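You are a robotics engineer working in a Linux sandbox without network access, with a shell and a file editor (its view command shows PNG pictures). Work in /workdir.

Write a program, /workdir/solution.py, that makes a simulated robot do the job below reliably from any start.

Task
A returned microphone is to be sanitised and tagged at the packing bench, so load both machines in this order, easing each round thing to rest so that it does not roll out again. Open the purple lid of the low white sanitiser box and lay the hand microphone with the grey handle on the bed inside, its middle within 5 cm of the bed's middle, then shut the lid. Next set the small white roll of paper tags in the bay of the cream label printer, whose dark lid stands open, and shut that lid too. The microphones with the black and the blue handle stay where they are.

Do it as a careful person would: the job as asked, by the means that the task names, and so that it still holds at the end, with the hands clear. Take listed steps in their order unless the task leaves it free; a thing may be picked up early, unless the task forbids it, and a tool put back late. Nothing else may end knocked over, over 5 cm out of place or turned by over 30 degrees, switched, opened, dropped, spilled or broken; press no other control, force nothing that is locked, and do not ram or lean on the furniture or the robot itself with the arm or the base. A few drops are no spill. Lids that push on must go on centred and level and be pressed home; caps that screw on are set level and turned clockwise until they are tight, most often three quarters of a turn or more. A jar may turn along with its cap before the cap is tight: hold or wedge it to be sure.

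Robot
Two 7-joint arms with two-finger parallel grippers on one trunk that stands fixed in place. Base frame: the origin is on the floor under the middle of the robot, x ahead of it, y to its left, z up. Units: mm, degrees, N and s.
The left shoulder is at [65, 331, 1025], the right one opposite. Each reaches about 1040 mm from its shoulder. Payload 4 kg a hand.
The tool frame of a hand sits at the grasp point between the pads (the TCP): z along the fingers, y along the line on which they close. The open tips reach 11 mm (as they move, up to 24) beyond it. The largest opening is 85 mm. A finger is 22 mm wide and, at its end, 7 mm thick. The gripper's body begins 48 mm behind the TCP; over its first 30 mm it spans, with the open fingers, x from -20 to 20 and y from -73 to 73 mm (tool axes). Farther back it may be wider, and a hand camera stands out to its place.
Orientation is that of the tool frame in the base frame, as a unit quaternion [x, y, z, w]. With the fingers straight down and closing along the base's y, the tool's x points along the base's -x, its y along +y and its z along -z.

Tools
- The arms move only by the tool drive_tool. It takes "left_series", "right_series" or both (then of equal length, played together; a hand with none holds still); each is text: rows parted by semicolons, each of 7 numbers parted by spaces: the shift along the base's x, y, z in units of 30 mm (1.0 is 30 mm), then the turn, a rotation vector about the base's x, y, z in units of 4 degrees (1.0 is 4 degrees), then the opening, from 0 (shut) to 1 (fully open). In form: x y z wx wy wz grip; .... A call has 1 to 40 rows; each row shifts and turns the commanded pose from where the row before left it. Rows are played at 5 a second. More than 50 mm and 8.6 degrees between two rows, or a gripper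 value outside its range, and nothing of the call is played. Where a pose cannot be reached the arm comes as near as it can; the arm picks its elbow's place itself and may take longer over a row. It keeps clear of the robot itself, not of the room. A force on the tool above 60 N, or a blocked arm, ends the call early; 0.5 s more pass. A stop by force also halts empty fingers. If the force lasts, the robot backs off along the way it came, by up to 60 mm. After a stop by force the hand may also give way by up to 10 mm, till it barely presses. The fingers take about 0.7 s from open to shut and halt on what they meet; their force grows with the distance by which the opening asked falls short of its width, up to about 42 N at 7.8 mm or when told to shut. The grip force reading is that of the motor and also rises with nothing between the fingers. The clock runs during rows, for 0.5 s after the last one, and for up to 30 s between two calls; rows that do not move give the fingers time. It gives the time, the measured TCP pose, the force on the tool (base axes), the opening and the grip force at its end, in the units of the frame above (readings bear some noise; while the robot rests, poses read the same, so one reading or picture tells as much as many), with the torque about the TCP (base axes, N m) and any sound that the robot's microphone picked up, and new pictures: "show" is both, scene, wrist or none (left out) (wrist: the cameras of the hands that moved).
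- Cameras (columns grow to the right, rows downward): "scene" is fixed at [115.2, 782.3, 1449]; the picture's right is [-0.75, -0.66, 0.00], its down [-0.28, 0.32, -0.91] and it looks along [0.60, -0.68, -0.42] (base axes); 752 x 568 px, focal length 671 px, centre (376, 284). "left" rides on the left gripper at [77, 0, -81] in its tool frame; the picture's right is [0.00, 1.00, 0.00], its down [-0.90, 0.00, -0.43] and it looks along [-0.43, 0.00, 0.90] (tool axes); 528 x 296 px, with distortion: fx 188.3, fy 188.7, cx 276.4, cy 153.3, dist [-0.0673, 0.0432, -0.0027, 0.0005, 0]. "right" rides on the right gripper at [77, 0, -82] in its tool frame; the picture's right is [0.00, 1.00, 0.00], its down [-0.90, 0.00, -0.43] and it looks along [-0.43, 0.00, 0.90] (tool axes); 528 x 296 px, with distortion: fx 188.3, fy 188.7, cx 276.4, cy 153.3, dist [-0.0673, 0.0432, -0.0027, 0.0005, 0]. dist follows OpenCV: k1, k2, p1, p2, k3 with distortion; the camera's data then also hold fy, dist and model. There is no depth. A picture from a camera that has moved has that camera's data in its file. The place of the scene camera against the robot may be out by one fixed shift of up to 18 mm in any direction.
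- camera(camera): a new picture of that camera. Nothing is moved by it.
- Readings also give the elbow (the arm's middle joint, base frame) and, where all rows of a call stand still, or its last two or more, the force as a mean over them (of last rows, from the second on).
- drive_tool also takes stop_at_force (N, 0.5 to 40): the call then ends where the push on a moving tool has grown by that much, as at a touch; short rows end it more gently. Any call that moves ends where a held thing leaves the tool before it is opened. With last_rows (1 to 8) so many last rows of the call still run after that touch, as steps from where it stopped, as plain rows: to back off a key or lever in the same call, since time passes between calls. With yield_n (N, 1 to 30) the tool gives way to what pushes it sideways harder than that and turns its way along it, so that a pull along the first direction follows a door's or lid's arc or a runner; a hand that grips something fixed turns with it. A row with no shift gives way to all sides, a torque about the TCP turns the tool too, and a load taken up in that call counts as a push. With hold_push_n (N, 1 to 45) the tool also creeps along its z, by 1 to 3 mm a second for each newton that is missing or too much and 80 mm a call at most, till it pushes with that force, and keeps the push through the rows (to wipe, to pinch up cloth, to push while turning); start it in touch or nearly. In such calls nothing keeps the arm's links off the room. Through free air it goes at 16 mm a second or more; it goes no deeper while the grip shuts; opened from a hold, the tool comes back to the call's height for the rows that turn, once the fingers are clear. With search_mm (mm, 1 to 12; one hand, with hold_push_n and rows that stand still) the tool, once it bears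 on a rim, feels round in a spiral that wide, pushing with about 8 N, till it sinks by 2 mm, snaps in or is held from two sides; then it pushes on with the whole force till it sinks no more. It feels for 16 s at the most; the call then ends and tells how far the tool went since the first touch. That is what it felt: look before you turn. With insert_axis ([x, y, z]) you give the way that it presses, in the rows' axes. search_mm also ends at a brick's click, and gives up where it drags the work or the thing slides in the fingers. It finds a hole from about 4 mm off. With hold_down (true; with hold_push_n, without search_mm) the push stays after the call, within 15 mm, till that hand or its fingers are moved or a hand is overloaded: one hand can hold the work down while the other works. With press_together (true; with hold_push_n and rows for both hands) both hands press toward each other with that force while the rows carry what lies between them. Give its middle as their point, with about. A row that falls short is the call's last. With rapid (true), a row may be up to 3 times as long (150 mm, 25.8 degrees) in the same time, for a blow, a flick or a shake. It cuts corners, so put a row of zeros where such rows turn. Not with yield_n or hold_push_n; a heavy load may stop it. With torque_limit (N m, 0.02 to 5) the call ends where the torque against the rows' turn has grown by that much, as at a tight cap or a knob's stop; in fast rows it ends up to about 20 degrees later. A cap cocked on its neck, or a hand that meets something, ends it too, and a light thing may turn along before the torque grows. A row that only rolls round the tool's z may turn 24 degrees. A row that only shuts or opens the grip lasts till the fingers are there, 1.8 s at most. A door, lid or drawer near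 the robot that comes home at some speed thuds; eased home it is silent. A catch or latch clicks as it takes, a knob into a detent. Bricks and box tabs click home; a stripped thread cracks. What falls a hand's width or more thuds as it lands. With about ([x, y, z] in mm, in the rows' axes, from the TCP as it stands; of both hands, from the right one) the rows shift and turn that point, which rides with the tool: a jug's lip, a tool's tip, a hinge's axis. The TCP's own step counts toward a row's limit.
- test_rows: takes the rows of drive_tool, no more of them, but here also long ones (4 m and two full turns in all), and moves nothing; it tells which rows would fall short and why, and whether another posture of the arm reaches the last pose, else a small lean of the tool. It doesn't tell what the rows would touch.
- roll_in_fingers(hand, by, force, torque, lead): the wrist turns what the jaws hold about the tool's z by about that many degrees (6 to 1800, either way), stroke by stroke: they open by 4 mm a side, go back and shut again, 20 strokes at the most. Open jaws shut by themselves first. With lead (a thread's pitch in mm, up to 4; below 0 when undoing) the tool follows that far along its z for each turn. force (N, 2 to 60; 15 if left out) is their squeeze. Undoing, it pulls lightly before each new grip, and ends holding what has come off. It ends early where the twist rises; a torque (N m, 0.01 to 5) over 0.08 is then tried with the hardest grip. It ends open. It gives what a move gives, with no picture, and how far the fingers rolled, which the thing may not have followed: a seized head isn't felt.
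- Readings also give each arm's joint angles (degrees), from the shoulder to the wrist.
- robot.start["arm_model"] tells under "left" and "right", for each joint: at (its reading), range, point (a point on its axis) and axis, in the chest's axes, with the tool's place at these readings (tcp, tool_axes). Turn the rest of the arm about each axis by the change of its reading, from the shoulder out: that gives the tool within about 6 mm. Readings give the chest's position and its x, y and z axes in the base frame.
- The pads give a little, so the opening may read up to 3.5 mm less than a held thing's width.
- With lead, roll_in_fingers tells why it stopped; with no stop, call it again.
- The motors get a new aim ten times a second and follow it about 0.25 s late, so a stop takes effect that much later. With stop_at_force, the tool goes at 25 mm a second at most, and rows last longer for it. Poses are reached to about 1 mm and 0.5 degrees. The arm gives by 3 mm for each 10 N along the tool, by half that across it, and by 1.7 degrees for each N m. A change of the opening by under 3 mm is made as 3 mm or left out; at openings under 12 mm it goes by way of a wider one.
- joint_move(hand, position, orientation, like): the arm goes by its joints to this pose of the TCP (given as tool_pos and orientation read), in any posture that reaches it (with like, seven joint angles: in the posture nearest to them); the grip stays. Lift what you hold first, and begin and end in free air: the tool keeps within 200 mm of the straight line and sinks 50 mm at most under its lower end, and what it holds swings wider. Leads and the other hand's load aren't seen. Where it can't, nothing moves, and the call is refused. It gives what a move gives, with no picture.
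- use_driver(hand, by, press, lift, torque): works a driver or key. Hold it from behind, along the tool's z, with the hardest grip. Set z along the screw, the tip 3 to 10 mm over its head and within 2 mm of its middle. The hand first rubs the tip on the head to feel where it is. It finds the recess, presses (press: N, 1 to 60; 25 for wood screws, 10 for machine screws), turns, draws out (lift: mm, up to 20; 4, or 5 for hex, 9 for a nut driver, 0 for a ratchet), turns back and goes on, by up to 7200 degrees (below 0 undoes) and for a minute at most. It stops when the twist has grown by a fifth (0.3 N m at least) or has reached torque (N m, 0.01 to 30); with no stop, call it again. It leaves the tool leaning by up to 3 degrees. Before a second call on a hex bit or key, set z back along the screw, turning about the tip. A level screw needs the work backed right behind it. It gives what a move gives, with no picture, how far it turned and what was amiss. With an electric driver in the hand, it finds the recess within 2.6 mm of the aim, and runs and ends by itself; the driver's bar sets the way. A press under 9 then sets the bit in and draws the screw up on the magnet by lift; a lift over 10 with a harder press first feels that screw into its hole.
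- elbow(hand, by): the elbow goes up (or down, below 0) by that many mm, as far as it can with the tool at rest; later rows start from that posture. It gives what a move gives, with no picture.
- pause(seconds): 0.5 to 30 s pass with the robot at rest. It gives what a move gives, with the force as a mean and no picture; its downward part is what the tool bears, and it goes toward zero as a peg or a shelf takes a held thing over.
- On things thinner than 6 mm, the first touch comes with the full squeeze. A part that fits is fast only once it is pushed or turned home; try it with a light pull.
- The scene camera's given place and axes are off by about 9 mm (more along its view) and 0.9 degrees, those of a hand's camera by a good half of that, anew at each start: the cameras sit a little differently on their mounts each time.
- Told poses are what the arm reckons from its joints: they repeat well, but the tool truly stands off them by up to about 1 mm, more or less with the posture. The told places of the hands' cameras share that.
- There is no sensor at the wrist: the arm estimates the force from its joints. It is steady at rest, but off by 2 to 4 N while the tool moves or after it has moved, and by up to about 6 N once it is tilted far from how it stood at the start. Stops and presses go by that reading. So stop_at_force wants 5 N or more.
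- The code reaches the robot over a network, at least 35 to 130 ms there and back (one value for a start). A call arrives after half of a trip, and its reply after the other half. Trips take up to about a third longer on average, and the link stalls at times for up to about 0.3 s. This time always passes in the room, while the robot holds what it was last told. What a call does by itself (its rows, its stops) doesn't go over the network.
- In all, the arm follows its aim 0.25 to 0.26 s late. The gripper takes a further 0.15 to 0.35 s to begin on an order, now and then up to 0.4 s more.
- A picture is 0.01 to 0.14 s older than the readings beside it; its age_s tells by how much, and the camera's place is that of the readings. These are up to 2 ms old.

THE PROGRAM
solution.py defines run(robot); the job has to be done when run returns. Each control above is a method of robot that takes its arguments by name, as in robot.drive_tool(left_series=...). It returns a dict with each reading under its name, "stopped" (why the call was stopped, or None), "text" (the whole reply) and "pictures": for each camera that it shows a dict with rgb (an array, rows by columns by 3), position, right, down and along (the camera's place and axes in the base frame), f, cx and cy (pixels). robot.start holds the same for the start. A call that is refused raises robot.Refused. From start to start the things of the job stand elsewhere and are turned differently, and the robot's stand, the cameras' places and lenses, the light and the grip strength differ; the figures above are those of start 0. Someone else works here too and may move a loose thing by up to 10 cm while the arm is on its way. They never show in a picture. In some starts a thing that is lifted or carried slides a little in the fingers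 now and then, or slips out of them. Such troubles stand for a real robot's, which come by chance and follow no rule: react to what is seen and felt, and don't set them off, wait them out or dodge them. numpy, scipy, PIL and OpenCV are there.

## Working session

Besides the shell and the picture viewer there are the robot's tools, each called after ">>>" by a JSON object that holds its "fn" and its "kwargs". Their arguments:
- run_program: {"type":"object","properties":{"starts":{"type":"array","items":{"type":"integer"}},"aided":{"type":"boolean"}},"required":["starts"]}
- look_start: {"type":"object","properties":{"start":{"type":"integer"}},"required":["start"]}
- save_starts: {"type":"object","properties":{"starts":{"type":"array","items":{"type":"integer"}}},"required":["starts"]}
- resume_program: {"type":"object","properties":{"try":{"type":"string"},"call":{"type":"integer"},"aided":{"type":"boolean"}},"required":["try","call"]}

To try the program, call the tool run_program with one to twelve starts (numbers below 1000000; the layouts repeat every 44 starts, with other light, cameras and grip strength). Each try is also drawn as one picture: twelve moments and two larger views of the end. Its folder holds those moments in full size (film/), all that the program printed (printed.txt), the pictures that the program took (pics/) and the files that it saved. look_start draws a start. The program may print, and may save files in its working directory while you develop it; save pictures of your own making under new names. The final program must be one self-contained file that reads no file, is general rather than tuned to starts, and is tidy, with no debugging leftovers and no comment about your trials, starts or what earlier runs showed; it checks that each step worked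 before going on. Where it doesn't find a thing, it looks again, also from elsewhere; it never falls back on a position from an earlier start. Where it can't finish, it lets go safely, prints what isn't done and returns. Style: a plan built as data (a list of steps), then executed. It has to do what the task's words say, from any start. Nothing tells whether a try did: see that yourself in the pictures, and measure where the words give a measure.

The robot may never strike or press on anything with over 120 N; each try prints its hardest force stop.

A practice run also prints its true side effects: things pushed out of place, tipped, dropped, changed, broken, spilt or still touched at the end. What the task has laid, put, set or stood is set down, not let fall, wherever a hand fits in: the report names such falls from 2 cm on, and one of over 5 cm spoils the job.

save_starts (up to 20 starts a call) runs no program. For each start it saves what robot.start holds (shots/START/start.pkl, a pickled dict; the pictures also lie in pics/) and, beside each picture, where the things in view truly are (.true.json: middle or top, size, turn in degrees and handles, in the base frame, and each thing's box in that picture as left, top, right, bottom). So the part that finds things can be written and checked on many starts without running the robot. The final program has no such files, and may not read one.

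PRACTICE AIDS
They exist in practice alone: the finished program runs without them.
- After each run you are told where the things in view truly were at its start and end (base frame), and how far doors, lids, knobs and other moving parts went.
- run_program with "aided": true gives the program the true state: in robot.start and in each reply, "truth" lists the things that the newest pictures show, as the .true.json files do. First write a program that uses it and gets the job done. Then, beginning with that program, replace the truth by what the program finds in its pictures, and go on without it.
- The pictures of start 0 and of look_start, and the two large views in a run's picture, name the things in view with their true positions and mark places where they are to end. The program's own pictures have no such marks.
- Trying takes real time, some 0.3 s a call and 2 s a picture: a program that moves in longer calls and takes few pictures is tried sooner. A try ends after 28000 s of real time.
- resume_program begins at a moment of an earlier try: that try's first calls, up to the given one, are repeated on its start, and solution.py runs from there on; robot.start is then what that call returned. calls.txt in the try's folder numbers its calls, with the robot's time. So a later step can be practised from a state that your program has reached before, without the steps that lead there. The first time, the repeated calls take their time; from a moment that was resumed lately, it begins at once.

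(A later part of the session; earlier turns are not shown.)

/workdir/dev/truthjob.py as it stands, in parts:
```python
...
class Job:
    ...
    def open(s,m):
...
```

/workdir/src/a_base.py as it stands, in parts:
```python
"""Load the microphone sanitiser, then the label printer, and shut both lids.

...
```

```bash
cd /workdir; grep -v " pic " runs/008_start6/log.txt | tail -32 | cut -c1-210; echo ------; grep -v " pic " runs/008_start3/log.txt | sed 's/ el .*[0-9] *$//' | grep -v "touch False\|sanitiser lid \[955.0, -375.0, 924.0\] -0" | tail -n +3| cut -c1-150 | awk 'NR>8' | head -120 | grep -v "^#.*w 85.*xx" | sed 's/ p / /; s/microphone //; s/label //' | cut -c1-120 | grep -v "^#" 
```

```text
     mic [([637.0, 527.0, 971.0], 83.0, 1)]
#35 t72 l d p 869.2 464.8 981.5 F -2 -0 -2 w 31.2 26 j -1 58 40 38 -47 63 -63 el 420 342 1243  
     mic [([876.0, 449.0, 971.0], 90.0, 30)]
#37 t73 l d p 869.4 464.4 960.8 F -2 1 -3 w 31.2 27 j -0 59 40 40 -48 60 -61 el 422 339 1239  
#38 t75 l d p 870.1 464.0 955.1 F -1 -1 1 w 31.2 27 j -0 59 39 41 -48 60 -61 el 423 338 1238 stopped in row 6 (left hand): the force on the tool changed by as much as w 
touch True [ 0.1 -1.   1.5]
     mic [([876.0, 449.0, 944.0], 90.0, 30)]
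#40 t76 l d p 869.6 464.6 956.0 F 1 -1 2 w 40.5 1 j -0 59 39 41 -48 60 -61 el 422 338 1238  
     mic [([883.0, 449.0, 943.0], 89.0, 13)]
#42 t78 l d p 843.3 464.9 998.8 F 0 -2 0 w 40.5 0 j 1 53 40 46 -46 61 -60 el 399 331 1274  
     mic [([889.0, 449.0, 942.0], 89.0, 2)]
#44 t81 l d p 766.3 460.2 1056.9 F -3 1 -0 w 85.2 0 j -2 35 23 68 -31 48 32 el 302 343 1369  
     microphone sanitiser lid [940.0, 460.0, 924.0] 97.3
     mic [([888.0, 449.0, 942.0], 89.0, 1)]
#46 t83 l d p 753.5 460.8 1054.4 F -1 3 2 w 85.2 0 j -24 28 -11 95 -63 10 75 el 236 416 1397  
     microphone sanitiser lid [940.0, 460.0, 924.0] 97.3
#48 t86 l d p 963.6 461.7 1078.5 F -2 1 1 w 62.4 0 j -7 53 14 48 -51 24 45 el 393 377 1278  
     microphone sanitiser lid [940.0, 460.0, 924.0] 97.3
#50 t89 l d p 1003.3 461.0 1056.3 F -2 0 1 w 62.4 0 j -6 62 18 34 -48 29 36 el 428 378 1224  
touch False
#51 t91 l d p 1002.6 461.5 1056.8 F -0 1 -0 w 44.1 16 j -7 61 18 34 -48 29 37 el 427 378 1225  
#52 t96 l d p 882.8 460.0 1069.5 F 0 2 3 w 37.5 0 j -2 47 27 49 -41 46 32 el 371 348 1308 stopped in row 24 (left hand): the held thing left the tool; the commanded  
Traceback (most recent call last):
  File "solution.py", line 387, in run
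    J.open(SAN); J.lidview(SAN); J.load_mic(); J.lidview(SAN); J.shut(SAN)
                                                               ~~~~~~^^^^^
  File "solution.py", line 294, in shut
    h.move(*[tool_pose(lidp(m,P,a,12,-3),axes(a).axes,piv) for a in np.linspace(a0,45,13)[1:]],speed=SLOW); s.see(h,m.name[0]+' pulled')
    ~~~~~~^^^^^^^^^^^^^^^^^^^^^^^^^^^^^^^^^^^^^^^^^^^^^^^^^^^^^^^^^^^^^^^^^^^^^^^^^^^^^^^^^^^^^^^^^^^^^^^^
  File "solution.py", line 184, in move
    raise Trouble(f"the {self.name} hand {reply['stopped']}")
<run_path>.Trouble: the left hand stopped in row 24 (left hand): the held thing left the tool; the commanded pose is now the measured one
------
     sanitiser lid [955.0, -375.0, 924.0] 66.9
     sanitiser lid [955.0, -375.0, 924.0] 97.0
     sanitiser lid [955.0, -375.0, 924.0] 97.0
     mic [([746.0, -165.0, 902.0], 32.0, 1)]
plan 7.183478115670528 (0, 1, 40, 0, 10, np.float64(12.6), 50, 0, 0)
     mic [([746.0, -165.0, 902.0], 32.0, 1)]
     mic [([746.0, -165.0, 902.0], 32.0, 1)]
     mic [([746.0, -166.0, 970.0], 32.0, 1)]
     mic [([903.0, -337.0, 970.0], 45.0, 10)]
touch True [-1.3 -0.1 -0. ]
     mic [([903.0, -337.0, 943.0], 46.0, 10)]
     mic [([905.0, -339.0, 942.0], 45.0, 1)]
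     mic [([905.0, -339.0, 942.0], 45.0, 1)]
     sanitiser lid [955.0, -375.0, 924.0] 97.1
     mic [([905.0, -339.0, 942.0], 45.0, 1)]
     sanitiser lid [955.0, -375.0, 924.0] 97.1
     sanitiser lid [955.0, -375.0, 924.0] 97.1
     sanitiser lid [955.0, -375.0, 924.0] 43.8
     sanitiser lid [955.0, -375.0, 924.0] 43.0
     sanitiser lid [955.0, -375.0, 924.0] 43.0
     printer lid [580.0, -764.0, 944.0] 100.0
     printer lid [580.0, -764.0, 944.0] 100.0
     printer lid [580.0, -764.0, 944.0] 100.0
     printer lid [580.0, -764.0, 944.0] 100.0
     roll [([308.0, -538.0, 895.0], 0)]
plan 5.64885848078014 (20, 0, -60, 0.0, 0.0)
     roll [([308.0, -538.0, 895.0], 0)]
     roll [([308.0, -538.0, 895.0], 0)]
     roll [([308.0, -538.0, 979.0], 0)]
     roll [([544.0, -730.0, 979.0], 0)]
touch True [-0.7 -0.7 -0.1]
     roll [([544.0, -729.0, 957.0], 0)]
     roll [([544.0, -729.0, 957.0], 0)]
     printer lid [580.0, -764.0, 944.0] 100.0
     printer lid [580.0, -764.0, 944.0] 100.0
     printer lid [580.0, -764.0, 944.0] 100.0
     printer lid [580.0, -764.0, 944.0] 40.5
     printer lid [580.0, -764.0, 944.0] 40.5
     printer lid [580.0, -764.0, 944.0] 40.5
     printer lid [580.0, -764.0, 944.0] -0.0
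     printer lid [580.0, -764.0, 944.0] -0.0
```

```bash
cd /workdir; python3 - <<'E'
import pickle
S=pickle.load(open('runs/008_start3/shots.pkl','rb'))
for i,s in enumerate(S):
    if i>=17: print(i,s['call'],s['tag'],[(t['centre'],t['yaw'],t['tilt']) for t in s['truth'] if t['name']=='hand microphone' and t['centre'][0]>730],end=' | ')
E
echo; grep "^#" runs/008_start3/log.txt | grep -v " pic " | sed 's/ p / /; s/stopped in row//' | cut -c1-135 | sed -n '4,9p;22,38p;42,62p'
```

```text
17 41 x mic free [([905.0, -339.0, 942.0], 45.0, 1)] | 18 43 x mic left [([905.0, -339.0, 942.0], 45.0, 1)] | 19 45 m view loaded [([905.0, -339.0, 942.0], 45.0, 1)] | 20 47 m lidview [([905.0, -339.0, 942.0], 45.0, 1)] | 21 49 m before [([905.0, -339.0, 942.0], 45.0, 1)] | 22 53 m pulled [([905.0, -339.0, 942.0], 45.0, 1)] | 23 57 m lidview [([905.0, -339.0, 942.0], 45.0, 1)] | 24 59 m over [([905.0, -339.0, 942.0], 45.0, 1)] | 25 61 m pressed [([933.0, -326.0, 942.0], 44.0, 1)] | 26 64 m lidview [([933.0, -326.0, 942.0], 44.0, 1)] | 27 67 l view  [([933.0, -326.0, 942.0], 44.0, 1)] | 28 69 l view  [([933.0, -326.0, 942.0], 44.0, 1)] | 29 71 l view  [([933.0, -326.0, 942.0], 44.0, 1)] | 30 73 l view  [([933.0, -326.0, 942.0], 44.0, 1)] | 31 75 x rollsearch [([933.0, -326.0, 942.0], 44.0, 1)] | 32 77 x roll above [([933.0, -326.0, 942.0], 44.0, 1)] | 33 79 x roll around [([933.0, -326.0, 942.0], 44.0, 1)] | 34 82 x roll lifted [([933.0, -326.0, 942.0], 44.0, 1)] | 35 84 x roll over bay [([933.0, -326.0, 942.0], 44.0, 1)] | 36 87 x roll down [([933.0, -326.0, 942.0], 44.0, 1)] | 37 90 x roll left [([933.0, -326.0, 942.0], 44.0, 1)] | 38 92 l view loaded [([933.0, -326.0, 942.0], 44.0, 1)] | 39 94 l lidview [([933.0, -326.0, 942.0], 44.0, 1)] | 40 96 l before [([933.0, -326.0, 942.0], 44.0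, 1)] | 41 100 l pulled [([933.0, -326.0, 942.0], 44.0, 1)] | 42 104 l lidview [([933.0, -326.0, 942.0], 44.0, 1)] | 43 106 l over [([933.0, -326.0, 942.0], 44.0, 1)] | 44 108 l pressed [([933.0, -326.0, 942.0], 44.0, 1)] | 45 111 l lidview [([933.0, -326.0, 942.0], 44.0, 1)] | 
#7 t23 r d 832.6 -306.5 1060.6 F 0 0 -0 w 85.2 0 j -14 56 -51 32 36 73 14 el 393 -423 1265  
#9 t27 r d 805.3 -275.4 1049.5 F -2 0 -0 w 85.2 0 j 10 52 -14 33 37 79 -129 el 387 -278 1285  
#11 t30 r d 823.1 -243.3 1052.6 F -3 2 0 w 85.2 0 j 21 52 -8 48 63 70 -88 el 372 -214 1282  
#13 t32 r d 817.4 -237.2 993.4 F -3 3 0 w 0.0 20 j 20 55 -11 50 62 68 -90 el 385 -221 1269  
#15 t34 r d 844.7 -264.3 961.2 F -2 2 -0 w 0.0 19 j 17 59 -10 47 62 65 -89 el 405 -230 1243  
#16 t39 r d 877.1 -298.3 1044.6 F -3 1 -1 w 0.0 19 j 14 59 -12 32 58 70 -74 el 411 -249 1243  
#38 t70 r d 894.8 -342.9 950.3 F 0 1 -2 w 30.0 26 j -25 71 -66 37 40 55 47 el 414 -506 1168  7 (right hand): the force on the tool chan
#40 t72 r d 894.8 -342.8 950.6 F 0 1 -1 w 39.6 0 j -25 71 -66 37 40 55 47 el 414 -506 1168  
#42 t73 r d 867.3 -361.0 987.8 F 0 0 0 w 39.6 0 j -30 66 -67 43 38 56 45 el 388 -528 1199  
#44 t77 r d 823.4 -254.7 1053.8 F -2 1 -1 w 85.2 0 j 12 55 -21 31 51 79 -70 el 396 -263 1269  
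#46 t78 r d 823.9 -244.3 1053.1 F -2 1 -1 w 85.2 0 j 20 53 -13 46 66 72 -88 el 378 -222 1279  
#48 t80 r d 961.7 -395.7 1066.0 F -4 1 -1 w 62.4 0 j 8 60 -2 46 86 43 -100 el 421 -282 1235  
#50 t82 r d 997.4 -420.2 1053.7 F -3 1 1 w 62.4 0 j 6 67 -4 32 82 42 -90 el 447 -298 1187  
#51 t84 r d 997.0 -420.6 1053.5 F -3 1 0 w 44.4 17 j 6 67 -4 32 81 42 -90 el 447 -298 1188  
#52 t89 r d 909.7 -330.2 1067.4 F -3 0 4 w 43.9 17 j 14 62 -9 32 70 65 -82 el 420 -243 1226  
#54 t91 r d 908.6 -329.1 1066.5 F -2 0 1 w 61.6 0 j 14 62 -9 33 70 65 -82 el 419 -243 1227  
#55 t92 r d 878.9 -299.0 1088.3 F -2 2 -0 w 61.6 0 j 18 57 -8 38 70 68 -84 el 398 -229 1254  
#56 t93 r d 823.0 -243.4 1052.1 F -1 3 -0 w 85.2 0 j 20 53 -11 48 65 71 -89 el 374 -219 1282  
#58 t96 r d 931.2 -360.9 1076.0 F -2 2 -1 w 0.0 16 j 1 57 -23 32 56 55 -65 el 412 -331 1255  
#60 t102 r d 866.2 -290.3 1009.3 F 3 -1 7 w 0.0 16 j 8 59 -21 33 52 70 -70 el 415 -285 1246  {'heard': 'thud'}
#62 t103 r d 838.7 -269.3 1039.6 F -2 2 -2 w 0.0 16 j 10 54 -21 36 51 72 -71 el 396 -278 1273  
#63 t104 r d 823.8 -242.8 1053.4 F -2 2 -1 w 84.8 0 j 20 53 -12 46 66 72 -88 el 378 -220 1278  
#65 t108 r d 420.1 -250.3 1200.3 F -0 2 -1 w 84.8 0 j 17 -26 -9 120 30 38 -43 el -115 -389 1403  
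#72 t122 r d 457.7 -641.5 1075.9 F -1 1 0 w 84.8 0 j 12 6 52 108 -0 34 -7 el 107 -328 1443  
#74 t125 r d 323.2 -451.3 1103.9 F -0 -1 -1 w 84.8 0 j 21 -22 18 117 27 68 -55 el -81 -390 1417  
#76 t127 r d 312.4 -511.8 975.2 F 0 0 0 w 84.8 0 j 7 3 25 122 23 55 -96 el 84 -333 1445  
#78 t131 r d 307.9 -535.4 909.6 F -1 0 1 w 84.8 0 j 2 11 27 129 23 39 -94 el 145 -333 1437  
#80 t132 r d 307.6 -535.3 909.6 F -1 -0 1 w 61.6 26 j 2 11 27 129 24 38 -94 el 144 -333 1437  
#81 t134 r d 308.3 -534.9 994.0 F -1 -1 -1 w 61.6 26 j 4 1 26 119 23 57 -90 el 74 -335 1445  
#83 t138 r d 541.8 -727.7 993.7 F -2 2 -3 w 61.6 25 j -30 32 14 77 -8 52 -0 el 251 -446 1381  
#85 t139 r d 542.1 -727.9 981.8 F -1 2 0 w 61.6 26 j -30 32 14 78 -8 50 -0 el 254 -448 1379  
#86 t141 r d 541.9 -727.3 971.9 F -2 0 1 w 61.6 26 j -30 33 14 80 -8 49 -0 el 256 -450 1377  8 (right hand): the force on the tool chan
#88 t143 r d 541.9 -727.4 971.8 F -2 0 0 w 73.6 0 j -30 33 14 80 -8 49 -0 el 256 -450 1377  
#89 t144 r d 529.6 -714.7 1018.9 F -1 -0 -2 w 73.6 0 j -29 28 15 78 -7 54 -1 el 233 -433 1394  
#91 t146 r d 458.2 -642.3 1075.7 F -0 2 -0 w 85.2 0 j -18 5 18 107 7 34 -14 el 94 -347 1444  
#93 t148 r d 448.7 -632.7 1072.9 F -3 2 -0 w 85.2 0 j -14 -1 16 129 103 12 -112 el 54 -334 1446  
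#95 t151 r d 592.1 -775.9 1090.3 F -4 2 -0 w 62.4 0 j -50 26 -19 82 29 30 -29 el 175 -476 1402  
#97 t153 r d 613.9 -799.4 1058.3 F -3 1 -1 w 62.4 0 j -48 32 -16 79 31 28 -30 el 202 -498 1383  
#98 t155 r d 614.4 -799.0 1058.8 F -3 1 -1 w 43.9 18 j -48 32 -17 79 31 28 -29 el 202 -499 1383  
#99 t158 r d 537.0 -721.3 1061.0 F -2 1 -0 w 43.9 18 j -46 18 -13 101 32 20 -36 el 143 -425 1426  
#101 t159 r d 537.0 -722.0 1060.8 F -2 1 -0 w 62.8 0 j -47 18 -13 101 32 20 -35 el 143 -426 1426  
#102 t160 r d 511.8 -696.5 1096.3 F -2 1 -1 w 62.4 0 j -50 11 -17 102 26 24 -30 el 107 -395 1438  
#103 t162 r d 448.5 -632.7 1073.0 F -2 0 -1 w 85.2 0 j -34 -0 -3 129 102 12 -110 el 54 -333 1446  
#105 t166 r d 558.9 -743.2 1070.8 F -2 2 0 w 0.0 21 j -53 26 -23 82 24 42 -23 el 164 -477 1405  
```

```bash
cd /workdir; ls; ls src dev runs; cat src/a_base.py src/b_hand.py
```

```text
dev
pics
runs
shots
solution.py
src
start0
dev:
ba0.py
e1.py
e2.py
e3.py
e4.py
hand.py
lib0.py
m.png
m1.png
m2.png
mont.py
show.py
stub.py
tab.py
truthjob.py

runs:
004_start0
005_start44
006_start88
007_start132
007_start176
008_start3
008_start6

src:
a_base.py
b_hand.py
"""Load the microphone sanitiser, then the label printer, and shut both lids.

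Every thing is found by the hand cameras: a colour template of it is slid over
the bench, then the edges of a model of it are fitted.  The job is the list
PLAN at the end of the file; each step checks its result before the next starts.

Units are mm, degrees, N and s, in the robot's base frame unless said otherwise.
"""
from dataclasses import dataclass
from itertools import product
from typing import Callable, NamedTuple

import cv2
import numpy as np
from scipy.optimize import least_squares
from scipy.spatial.transform import Rotation

BENCH = 880.0  # height of the bench top
X, Y, Z = np.eye(3)


class Trouble(Exception):
    """Something did not go as meant; the step may be tried again."""


# ------------------------------------------------------------------ geometry

def turn(axis, angle):
    """The matrix of a turn about a unit axis."""
    return Rotation.from_rotvec(np.asarray(axis) * angle, degrees=True).as_matrix()


def turn_of(matrix):
    """The rotation vector of a matrix."""
    return Rotation.from_matrix(matrix).as_rotvec(degrees=True)


def unit(vector):
    return vector / np.maximum(np.linalg.norm(vector, axis=-1, keepdims=True), 1e-9)


def wrap(angle):
    return (angle + 180) % 360 - 180


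def bearing(vector):
    return np.degrees(np.arctan2(vector[1], vector[0]))


class Pose(NamedTuple):
    """A frame: its origin, and its axes as the columns of a matrix."""
    at: np.ndarray
    axes: np.ndarray

    def place(self, local):
        return self.at + np.asarray(local) @ self.axes.T

    def local(self, point):
        return (np.asarray(point) - self.at) @ self.axes

    def carry(self, inner):
        """The base-frame pose of a frame that is given in this one."""
        return Pose(self.place(inner.at), self.axes @ inner.axes)

    def inverse(self):
        return Pose(-self.at @ self.axes, self.axes.T)

    def shifted(self, by):
        return Pose(self.at + by, self.axes)

    def backed(self, distance):
        """A tool pose drawn back along its fingers."""
        return self.shifted(-distance * self.axes[:, 2])

    @property
    def yaw(self):
        return bearing(self.axes[:, 0])


def upright(x, y, z, yaw):
    return Pose(np.array([x, y, z], float), turn(Z, yaw))


def pointing(heading, tilt):
    """Tool axes with the fingers leant from straight down toward a heading, camera on top."""
    return turn(Z, heading) @ turn(Y, -tilt) @ np.diag([1.0, -1.0, -1.0])


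def tool_pose(point, axes, local):
    """The tool pose that puts a point of the tool (local) on a point of the room."""
    return Pose(point - axes @ local, axes)


# --------------------------------------------------------------------- hands

FULL_OPENING = 85.0
FINGER_HALF_WIDTH = 11.0
FINGER_THICKNESS = 7.0
CAMERA_AT = np.array([77.0, 0.0, -81.0])  # in the tool frame
WRIST_AT = np.array([0.0, 0.0, -310.0])
NEAR, FAR = 320.0, 705.0  # easy distances of the wrist from the shoulder
FAST, CARRY, SLOW, CREEP = 150.0, 100.0, 50.0, 10.0  # mm/s


def fingertip(opening):
    """How far the fingertips reach beyond the tool point: they swing forward as they shut."""
    return np.sqrt(57.15 ** 2 - (opening / 2 - 4.9) ** 2) - 32.5


class Hand:
    """One arm: where it stands, where it was told to be, and its moves."""

    def __init__(self, robot, name):
        self.robot, self.name = robot, name
        self.side = 1 if name == "left" else -1
        joints = robot.start["arm_model"][name]["point"]
        self.shoulder = np.array(robot.start["chest position"]) + [*joints[0][:2], joints[1][2]]
        self.read(robot.start)
        self.aim, self.opening = self.pose, FULL_OPENING

    def read(self, reply):
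        self.pose = Pose(np.array(reply[f"{self.name}_tool_pos"], float),
                         Rotation.from_quat(reply[f"{self.name}_orientation"]).as_matrix())
        self.width = reply[f"{self.name}_width"]
        self.joints = reply[f"{self.name}_joint angles"]

    def strain(self, pose):
        """By how much a pose lies outside the arm's easy reach."""
        distance = np.linalg.norm(pose.place(WRIST_AT) - self.shoulder)
        return max(distance - FAR, NEAR - distance, 0.0)

    def eased(self, pose, pivot):
        """The pose, turned about a point by the least angle that brings it into easy reach."""
        arm, line = pose.place(WRIST_AT) - pivot, self.shoulder - pivot
        a, b = np.linalg.norm(arm), np.linalg.norm(line)
        wanted = np.clip(np.linalg.norm(arm - line), NEAR, FAR)
        now, then = np.degrees(np.arccos(np.clip(
            [arm @ line / (a * b), (a * a + b * b - wanted ** 2) / (2 * a * b)], -1, 1)))
        swing = turn(unit(np.cross(arm, line)), now - then)
        return Pose(pivot + swing @ (pose.at - pivot), swing @ pose.axes)

    def lean_and_roll(self, pose):
        """Tool axes as a lean from straight down and a roll that does not wind up the wrist."""
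        along = pose.axes[:, 2]
        lean = unit(np.cross(-Z, along)) * np.degrees(np.arccos(np.clip(-along[2], -1, 1)))
        outward = bearing(pose.at - self.shoulder)
        heading = bearing(turn(lean, -1) @ pose.axes[:, 0])
        return np.append(lean[:2], outward + wrap(heading - outward))

    def path(self, poses, speed):
        """The poses, one for each row, on straight lines from the present aim through the given ones."""
        steps = [self.aim]
        for goal in poses:
            start = steps[-1]
            first, last = self.lean_and_roll(start), self.lean_and_roll(goal)
            count = max(np.linalg.norm(goal.at - start.at) * 5 / speed,
                        np.linalg.norm(last - first) / (7.0 if speed >= FAST else 5.0), 1)
            for part in np.linspace(0, 1, int(np.ceil(count)) + 1)[1:]:
                lean_x, lean_y, heading = first + part * (last - first)
                steps.append(Pose(start.at + part * (goal.at - start.at),
                                  turn([lean_x, lean_y, 0], 1) @ pointing(heading, 0)))
        return steps

    def series(self, steps):
        rows = [[*(b.at - a.at) / 30, *turn_of(b.axes @ a.axes.T) / 4, self.opening / FULL_OPENING]
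                for a, b in zip(steps, steps[1:])]
        return {f"{self.name}_series": "; ".join(" ".join(f"{v:.5f}" for v in row) for row in rows)}

    def move(self, *poses, speed=FAST, opening=None, touch=None):
        """Go through the poses.  With touch (N), stop at a contact and tell whether there was one."""
        if opening is not None:
            self.opening = float(np.clip(opening, 0, FULL_OPENING))
        steps = self.path(poses, speed)
        options = {} if touch is None else {"stop_at_force": touch}
        for first in range(0, len(steps) - 1, 40):
            part = steps[first:first + 41]
            reply = self.robot.drive_tool(**self.series(part), **options)
            self.read(reply)
            self.aim = part[-1]
            if reply["stopped"]:
                self.aim = self.pose
                if touch is not None and "as much as was asked" in reply["stopped"]:
                    return True
                raise Trouble(f"the {self.name} hand {reply['stopped']}")
        miss = np.linalg.norm(self.pose.at - self.aim.at)
        twist = np.linalg.norm(turn_of(self.pose.axes @ self.aim.axes.T))
        if miss > 2.5 or twist > 1.5:
            self.aim = self.pose
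        if miss > 12 or twist > 6:
            raise Trouble(f"the {self.name} hand fell {miss:.0f} mm and {twist:.0f} degrees short")
        return False

    def grip(self, opening):
        self.move(self.aim, opening=opening)

    def repose(self, pose):
        """Go to a pose in free air by the joints, with the elbow up and the wrist unwound."""
        outward = bearing(pose.place(WRIST_AT) - self.shoulder)
        like = [-self.side * float(np.clip(outward, -90, 90)), 0, 0, 100, 0, 45, 0]
        reply = self.robot.joint_move(hand=self.name, position=pose.at.tolist(), like=like,
                                      orientation=Rotation.from_matrix(pose.axes).as_quat().tolist())
        self.read(reply)
        self.aim = self.pose
        if reply["stopped"]:
            raise Trouble(f"the {self.name} hand {reply['stopped']}")

    def rest_pose(self, heading=0.0):
        """High and close to the trunk, the camera looking out over the bench."""
        out = turn(Z, heading) @ [360, -80 * self.side, 0]
        return Pose(self.shoulder * [1, 1, 0] + out + (BENCH + 320) * Z, pointing(heading, 55))

    def view_pose(self, target, distance, heading, tilt):
        """A pose whose camera has the target ahead of the fingertips, at that distance."""
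        sight = turn(Y, -25.5) @ Z
        pose = tool_pose(target, pointing(heading, tilt), CAMERA_AT + distance * sight)
        return self.eased(pose, target)

    def picture(self):
        return Picture(self.robot.camera(camera=self.name)["pictures"][self.name], self.pose, self.width)
```

```bash
cd /workdir; cat dev/stub.py dev/truthjob.py dev/mont.py dev/show.py dev/ba0.py; nproc; python3 -c "import cv2,scipy,numpy;print(cv2.__version__,scipy.__version__,numpy.__version__)"
```

```text
import pickle, sys
class Picture:
    def __init__(s, d, pose, width):
        s.d=dict(d); s.d.update(tcp=pose.at,axes=pose.axes,width=width)
class Spy:
    """logs every call, keeps pictures with the truth"""
    def __init__(s, robot):
        s.r=robot; s.start=robot.start; s.Refused=robot.Refused; s.shots=[]; s.truth=robot.start.get('truth') or []; s.tag=''; s.last=robot.start; s.n=0
    def __getattr__(s,name):
        f=getattr(s.r,name)
        def call(**kw):
            s.n+=1
            try: r=f(**kw)
            except s.r.Refused as e: print(f'#{s.n}',name,'REFUSED',e); raise
            if r.get('truth'): s.truth=r['truth']
            if name=='camera':
                c=kw['camera']; d=dict(r['pictures'][c]); d.update(cam=c,tag=s.tag,truth=r.get('truth'),call=s.n)
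                if c!='scene': d.update(tcp=np.array(s.last[c+'_tool_pos']),quat=np.array(s.last[c+'_orientation']),width=s.last[c+'_width'])
                s.shots.append(d); print(f'#{s.n} pic {len(s.shots)-1} {c} {s.tag}')
            elif 't' in r:
                s.last=r; h=kw.get('hand') or ('left' if 'left_series' in kw else 'right')
                I=lambda v:' '.join('%.0f'%x for x in v)
                ex={k:v for k,v in r.items() if not k.startswith(('left_','right_','chest','left j','right j','stopped')) and k not in('t','text','truth','pictures')}
                print(f"#{s.n} t{r['t']:.0f} {h[0]} {name[0]} p {' '.join('%.1f'%x for x in r[h+'_tool_pos'])} F {I(r[h+'_contact_force'])} w {r[h+'_width']} {r[h+'_gripper_force']:.0f} j {I(r[h+'_joint angles'])} el {I(r[h+'_elbow'])}",(r['stopped'] or '')[:75],ex or '')
            return r
        return call
    def thing(s,name):
        return [t for t in s.truth if t['name']==name]
    def save(s): pickle.dump(s.shots,open('shots.pkl','wb'))

class M(NamedTuple):
    name:str; deck:float; hinge:float; depth:float; height:float; seat:np.ndarray
SAN=M('microphone sanitiser lid',40,44,120,60,np.array([-60.,0,40])); PRN=M('label printer lid',60,64,100,41,np.array([-50.,0,62]))
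def lidp(m,pose,a,out,up): return pose.place(turn(Y,a)@[-m.depth-out,0,m.height+up]+m.hinge*Z)
class Job:
    def __init__(s,r):
        s.r=r; s.hands=[Hand(r,'left'),Hand(r,'right')]; s.pose={}; s.angle={}
    def see(s,h,tag):
        s.r.tag=tag; h.picture()
        for m in(SAN,PRN):
            for t in s.r.thing(m.name):
                s.pose[m.name]=upright(*t['pivot'][:2],BENCH,np.degrees(np.arctan2(-t['axis'][0],t['axis'][1]))); s.angle[m.name]=t['now']
                if m.name[0] in tag.split()[0]: print('    ',m.name,t['pivot'],t['now'])
    def hand(s,m): return min(s.hands,key=lambda h:np.linalg.norm(s.pose[m.name].place(m.seat)-h.shoulder))
    def view(s,m,turnby=0,tilt=35,tag=''):
        h=s.hand(m); P=s.pose[m.name]
        h.move(h.view_pose(P.place([-115,0,m.deck]),250,P.yaw+turnby,tilt),opening=85); s.see(h,m.name[0]+' view '+tag)
    def lidview(s,m):
        h=s.hand(m); P=s.pose[m.name]
        h.move(h.view_pose(P.place([-85,0,m.deck+25]),250,P.yaw,55),opening=85); s.see(h,m.name[0]+' lidview')
    def open(s,m):
        h=s.hand(m); P=s.pose[m.name]; loc=np.array([0,0,fingertip(0)-5])
        def at(a):
            q=lidp(m,P,a,15.5,-13); return h.eased(tool_pose(q,pointing(P.yaw,50),loc),q)
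        h.move(at(-9).backed(50),opening=0); s.see(h,'m before')
        print('touch',h.move(at(-9),speed=SLOW,touch=10))
        for a in(30,65,97):
            print('touch',h.move(*[at(x) for x in np.linspace(a-30,a,7)],speed=SLOW,touch=12)); s.see(h,'m push')
        h.move(h.aim.backed(70),speed=CARRY)
    def shut(s,m):
        h=s.hand(m)
        for _ in range(3):
            P=s.pose[m.name]; a0=s.angle[m.name]
            if a0<58: break
            def axes(a):
                q=lidp(m,P,a,15,-3); loc=np.array([0,0,fingertip(44)-10])
                for tilt in np.arange(45,70.1,.5):
                    p=tool_pose(q,pointing(P.yaw,tilt),loc)
                    if not h.strain(p): break
                return h.eased(p,q)
            p0=axes(a0); piv=p0.local(lidp(m,P,a0,12,-3))
            h.move(p0.backed(45),opening=62); s.see(h,m.name[0]+' before')
            print('touch',h.move(p0,speed=SLOW,touch=10)); h.grip(40)
            h.move(*[tool_pose(lidp(m,P,a,12,-3),axes(a).axes,piv) for a in np.linspace(a0,45,13)[1:]],speed=SLOW); s.see(h,m.name[0]+' pulled')
            h.grip(62); h.move(h.aim.backed(50),speed=CARRY); s.lidview(m)
        P=s.pose[m.name]; a0=s.angle[m.name]; loc=np.array([-11,0,fingertip(0)])
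        def at(a):
            q=lidp(m,P,a,-5,0); return h.eased(tool_pose(q,pointing(P.yaw,35),loc),q)
        st=at(a0+12); h.move(st.shifted(30*Z),st,opening=0,speed=CARRY); s.see(h,m.name[0]+' over')
        t=h.move(*[at(a) for a in np.linspace(a0+8,-4,14)],speed=SLOW,touch=10)
        print('touch',t,'height over shut lid',(h.pose.place(loc)-lidp(m,P,0,-5,0)).round(1)); s.see(h,m.name[0]+' pressed')
        h.move(h.aim.backed(50),speed=CARRY); s.lidview(m)
    def mics(s):
        P=s.pose[SAN.name]; out=[]
        for t in s.r.thing('hand microphone'):
            l=P.local(t['centre'])
            if min(np.hypot(l[0]+450,l[1]-21),np.hypot(l[0]+380,l[1]-31))>8: out.append(t)
        print('     mic',[(t['centre'],t['yaw'],t['tilt']) for t in out])
        return out and upright(*out[0]['centre'],out[0]['yaw'])
    def plan_mic(s,h,mic):
        P=s.pose[SAN.name]; best=None
        for over_tail,side,lean,sw0,sw in product((1,0),(1,-1),range(0,41,5),(0,-10,10),range(10,36,3)):
            along=26-11/np.cos(np.radians(lean))-16*np.tan(np.radians(lean))
            a0=mic.axes@turn(X,sw0)@pointing(180*over_tail,lean)
            a1=P.axes@turn(Y,-sw)@pointing(90*side,lean)
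            dep=min((20.5-11*abs(a[2,0])-23*abs(a[2,1]))/abs(a[2,2]) for a in(a0,a1)); dep=min(dep,15)
            loc=np.array([0,0,fingertip(31)-dep])
            g=tool_pose(mic.place([along,0,0]),a0,loc)
            head=side*(1-2*over_tail)
            toward=np.sign(P.local(h.shoulder)[1])
            p=tool_pose(P.place(SAN.seat+[-3,along*head+10*toward,22]),a1,loc)
            r0,r1=h.lean_and_roll(g)[2],h.lean_and_roll(p)[2]
            wind=max(abs(r0-bearing(g.at-h.shoulder)),abs(r1-bearing(p.at-h.shoulder)))
            c=(h.strain(g)+h.strain(p))*.6+(15-dep)+lean*.1+abs(sw0)*.3+abs(r1-r0)*.02+max(wind-110,0)*.2+(1-over_tail)*.5
            if best is None or c<best[0]: best=(c,g,p,(over_tail,side,lean,sw0,sw,round(dep,1),round(wind),round(h.strain(g)),round(h.strain(p))))
        print('plan',best[0],best[3]); return best[1:3]
    def load_mic(s):
        h=s.hand(SAN); P=s.pose[SAN.name]
        for k in range(4):
            h.move(h.view_pose(P.place([-330,0,22]),330,P.yaw,25),opening=85); s.see(h,'x micsearch'); mic=s.mics()
            for _ in range(4):
                g,p=s.plan_mic(h,mic); h.move(g.backed(75),opening=60); s.see(h,'x mic above'); new=s.mics()
                if np.linalg.norm(new.at-mic.at)<3: break
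                mic=new
            h.grip(50); print('touch',h.move(g,speed=SLOW,touch=10)); s.see(h,'x mic around'); s.mics(); h.grip(0)
            try:
                if h.width<20: raise Trouble('missed')
                up=g.shifted((BENCH+22+68-mic.at[2])*Z)
                h.move(up,speed=SLOW); s.see(h,'x mic lifted'); s.mics()
                h.move(p.shifted(28*Z),speed=CARRY); s.see(h,'x mic over bed'); s.mics()
                h.move(p.shifted(8*Z),speed=SLOW)
                t=h.move(p.shifted(-5*Z),speed=CREEP,touch=5); print('touch',t,(h.pose.at-p.at).round(1)); s.see(h,'x mic down'); s.mics()
                h.grip(h.width+9); s.see(h,'x mic free'); s.mics()
                h.move(h.aim.backed(50),speed=SLOW); s.see(h,'x mic left'); s.mics(); s.view(SAN,tag='loaded'); s.mics(); return
            except Trouble as e:
                print('TROUBLE',e); s.see(h,'x lost'); h.move(h.aim.backed(60),opening=85)
    def rolls(s):
        t=s.r.thing('tag roll'); print('     roll',[(x['centre'],x['tilt']) for x in t]); return t and np.array(t[0]['centre'])
    def plan_roll(s,h,c):
        P=s.pose[PRN.name]; best=None
        for tilt,h1,h0 in product(range(20,51,3),range(-30,31,10),range(-120,121,15)):
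            loc=np.array([0,0,fingertip(62)-(13-11*np.sin(np.radians(tilt)))/np.cos(np.radians(tilt))])
            p=tool_pose(P.place(PRN.seat+22*Z),pointing(P.yaw+h1,tilt),loc)
            g=tool_pose(c+7*Z,pointing(bearing(c-h.shoulder)+h0,tilt),loc)
            cost=(h.strain(g)+h.strain(p))*.6+tilt*.2+abs(h1)*.05+abs(wrap(g.yaw-p.yaw))*.03
            if best is None or cost<best[0]: best=(cost,g,p,(tilt,h1,h0,h.strain(g),h.strain(p)))
        print('plan',best[0],best[3]); return best[1:3]
    def load_roll(s):
        h=s.hand(PRN); P=s.pose[PRN.name]
        for k in range(4):
            h.move(h.view_pose(P.place([-370,40,30]),300,P.yaw,25),opening=85); s.see(h,'x rollsearch'); c=s.rolls()
            for _ in range(4):
                g,p=s.plan_roll(h,c); h.move(g.backed(70)); s.see(h,'x roll above'); new=s.rolls()
                if np.linalg.norm(new-c)<3: break
                c=new
            print('touch',h.move(g,speed=SLOW,touch=10)); s.see(h,'x roll around'); s.rolls(); h.grip(50)
            try:
                if h.width<55: raise Trouble('missed')
                up=g.shifted((BENCH+15+85-c[2])*Z)
                h.move(up,speed=SLOW); s.see(h,'x roll lifted'); s.rolls()
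                h.move(p.shifted(23*Z),speed=CARRY); s.see(h,'x roll over bay'); s.rolls()
                h.move(p.shifted(11*Z),speed=SLOW)
                t=h.move(p.shifted(-5*Z),speed=CREEP,touch=5); print('touch',t,(h.pose.at-p.at).round(1)); s.see(h,'x roll down'); s.rolls()
                h.grip(h.width+12)
                h.move(h.aim.backed(50),speed=SLOW); s.see(h,'x roll left'); s.rolls(); s.view(PRN,tag='loaded'); return
            except Trouble as e:
                print('TROUBLE',e); s.see(h,'x lost'); h.move(h.aim.backed(60),opening=85)
def run(robot):
    sys.stdout=f=open('log.txt','w'); r=Spy(robot); J=Job(r)
    try:
        for m in(SAN,PRN):
            for t in r.thing(m.name): J.pose[m.name]=upright(*t['pivot'][:2],BENCH,np.degrees(np.arctan2(-t['axis'][0],t['axis'][1])))
        for h in J.hands: h.repose(h.rest_pose())
        for h in J.hands: J.see(h,'x survey')
        h=J.hand(SAN)
        J.view(SAN); J.view(SAN,70,25); J.view(SAN,-70,25); J.lidview(SAN)
        J.open(SAN); J.lidview(SAN); J.load_mic(); J.lidview(SAN); J.shut(SAN)
        h.move(h.rest_pose()); h=J.hand(PRN)
        J.view(PRN); J.view(PRN,70,25); J.view(PRN,-70,25); J.view(PRN)
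        J.load_roll(); J.lidview(PRN); J.shut(PRN); h.move(h.rest_pose())
    except Exception:
        import traceback; traceback.print_exc(file=f)
    finally:
        r.save(); f.flush()
import sys,pickle,numpy as np,cv2
def mont(ims,cols,path):
    h=max(i.shape[0] for i in ims);w=max(i.shape[1] for i in ims)
    rows=(len(ims)+cols-1)//cols
    M=np.zeros((rows*h,cols*w,3),np.uint8)
    for k,i in enumerate(ims):
        M[k//cols*h:k//cols*h+i.shape[0],k%cols*w:k%cols*w+i.shape[1]]=i
    cv2.imwrite(path,M[...,::-1])
if __name__=='__main__':
    cam=sys.argv[1]; ims=[]
    for s in sys.argv[3:]:
        d=pickle.load(open(f'shots/{s}/start.pkl','rb'))
        im=d['pictures'][cam]['rgb'].copy()
        cv2.putText(im,s,(5,25),0,1,(255,255,0),2); ims.append(im)
    mont(ims,int(sys.argv[2]),'dev/m.png')
import sys,pickle,numpy as np,cv2
sys.path.insert(0,'dev')
from mont import mont
S=pickle.load(open(sys.argv[1],'rb')); sc=float(sys.argv[2]); cols=int(sys.argv[3])
idx=[int(a) for a in sys.argv[4:]] or range(len(S))
ims=[]
for i in idx:
    im=cv2.resize(S[i]['rgb'],None,fx=sc,fy=sc,interpolation=cv2.INTER_CUBIC)
    cv2.putText(im,f"{i} {S[i].get('tag','')}",(5,22),0,.7,(255,255,0),2); ims.append(im)
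mont(ims,cols,'dev/m.png')
import pickle,numpy as np
from scipy.spatial.transform import Rotation as Rot
from scipy.optimize import least_squares
np.set_printoptions(precision=1,suppress=True,linewidth=150)
S=pickle.load(open('runs/004_start0/shots.pkl','rb'))
def proj(p,X,c=np.zeros(6)):
    A=np.array([p['right'],p['down'],p['along']])
    q=(X-p['position'])@A.T-c[:3]
    q=q@Rot.from_rotvec(c[3:],degrees=True).as_matrix()
    x,y=q[...,0]/q[...,2],q[...,1]/q[...,2]
    k1,k2,p1,p2,k3=p.get('dist',np.zeros(5)); r=x*x+y*y; f=1+k1*r+k2*r*r+k3*r**3
    return np.stack([p['f']*(x*f+2*p1*x*y+p2*(r+2*x*x))+p['cx'],p.get('fy',p['f'])*(y*f+p1*(r+2*y*y)+2*p2*x*y)+p['cy']],-1)
def ba(obs,tw,th,sc,x0):
    names=sorted({k for o in obs.values() for k in o})
    def res(v):
        c=v[:6];X=v[6:].reshape(-1,3);r=[c[:3]/5,c[3:]/.5]
        for i,o in obs.items():
            for k,(a,b) in o.items():
                r.append((proj(S[i],X[names.index(k)],c)-(np.array([a%tw,b%th])+.5)/sc+.5)/.6)
        return np.concatenate(r)
    s=least_squares(res,np.r_[np.zeros(6),np.tile(x0,len(names))],loss='soft_l1')
    print('cam',np.round(s.x[:6],2).tolist(),'rms',np.sqrt(np.mean(s.fun[6:]**2))*.6)
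    for k,X in zip(names,s.x[6:].reshape(-1,3)): print(k,X)
if __name__=='__main__':
  ba({1:dict(tBL=(398,113),tBR=(701,108),tFL=(388,248),tFR=(712,246),aL=(521,275),aR=(578,275),bFL=(398,369),dTL=(475,324),dTR=(537,324),dBL=(475,348),dBR=(537,348)),
  2:dict(tBL=(1377,132),tBR=(1832,130),tFL=(1352,349),tFR=(1857,351),aL=(1556,393),aR=(1648,393),dTL=(1495,435),dTR=(1582,436),dBL=(1493,471),dBR=(1583,472)),
  3:dict(tBL=(341,685),tBR=(765,680),tFL=(248,831),tFR=(861,829),uL=(322,910),uR=(786,909),aL=(492,870),aR=(609,870),dTR=(524,1004),dBL=(396,1052),dBR=(524,1053)),
  5:dict(tBL=(1347,646),tBR=(1853,643),tFL=(1284,864),tFR=(1920,863),uL=(1366,911),uR=(1832,911),aL=(1539,917),aR=(1658,917),dTL=(1463,1008),dTR=(1574,1009),dBL=(1459,1053),dBR=(1575,1054)),
  6:dict(tBL=(455,1226),tBR=(840,1376),tFL=(317,1323),aL=(420,1431),aR=(497,1474),bFL=(242,1481),dTL=(361,1492),dTR=(426,1542),dBL=(334,1516)),
  8:dict(tBL=(1455,1418),tBR=(1751,1419),tFL=(1381,1497),tFR=(1820,1497),aL=(1558,1515),aR=(1641,1515),dTL=(1472,1645),dTR=(1576,1646),dBL=(1461,1683),dBR=(1575,1685))},1049,588,1.9867,[850,410,930.])
  ba({12:dict(yBL=(1441,123),yBR=(1532,137),yFL=(1424,210),yFR=(1521,225),bBL=(1404,103),bBR=(1577,130),bFL=(1347,344),bFR=(1544,381),dTL=(1424,265),dTR=(1498,277),dBL=(1419,288),dBR=(1495,302),hL=(1427,112),hR=(1553,130)),
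  13:dict(yBL=(431,732),yBR=(561,732),yFL=(423,859),yFR=(567,860),bBL=(379,716),bBR=(615,716),dTL=(437,946),dTR=(552,947),dBL=(434,987),dBR=(554,988),hL=(412,720),hR=(583,722),rL=(357,543),rR=(636,544)),
  15:dict(yBL=(1367,807),yBR=(1521,807),yFL=(1352,972),yFR=(1534,972),bBL=(1308,786),bBR=(1582,787),hL=(1343,794),hR=(1546,795),rL=(1269,600),rR=(1622,601),tL=(1301,549),tR=(1588,550)),
  16:dict(yBL=(426,1398),yBR=(564,1399),yFL=(411,1532),yFR=(579,1533),bBL=(382,1386),bBR=(612,1387),hL=(415,1389),hR=(580,1390),rL=(392,1237),rR=(603,1239),tL=(408,1221),tR=(587,1221),aL=(461,1185),aR=(535,1186)),
  17:dict(yFL=(1335,1397),yFR=(1453,1470),yBR=(1515,1356),yBL=(1411,1306),bBL=(1381,1279),bBR=(1580,1369),hL=(1398,1291),hR=(1546,1355),rL=(1398,1139),rR=(1613,1200),tL=(1441,1123),tR=(1627,1174),aL=(1494,1094),aR=(1577,1114),dTR=(1387,1552))},950,533,1.8,[900,-130,940.])
2
4.12.0 1.16.1 2.3.5
```

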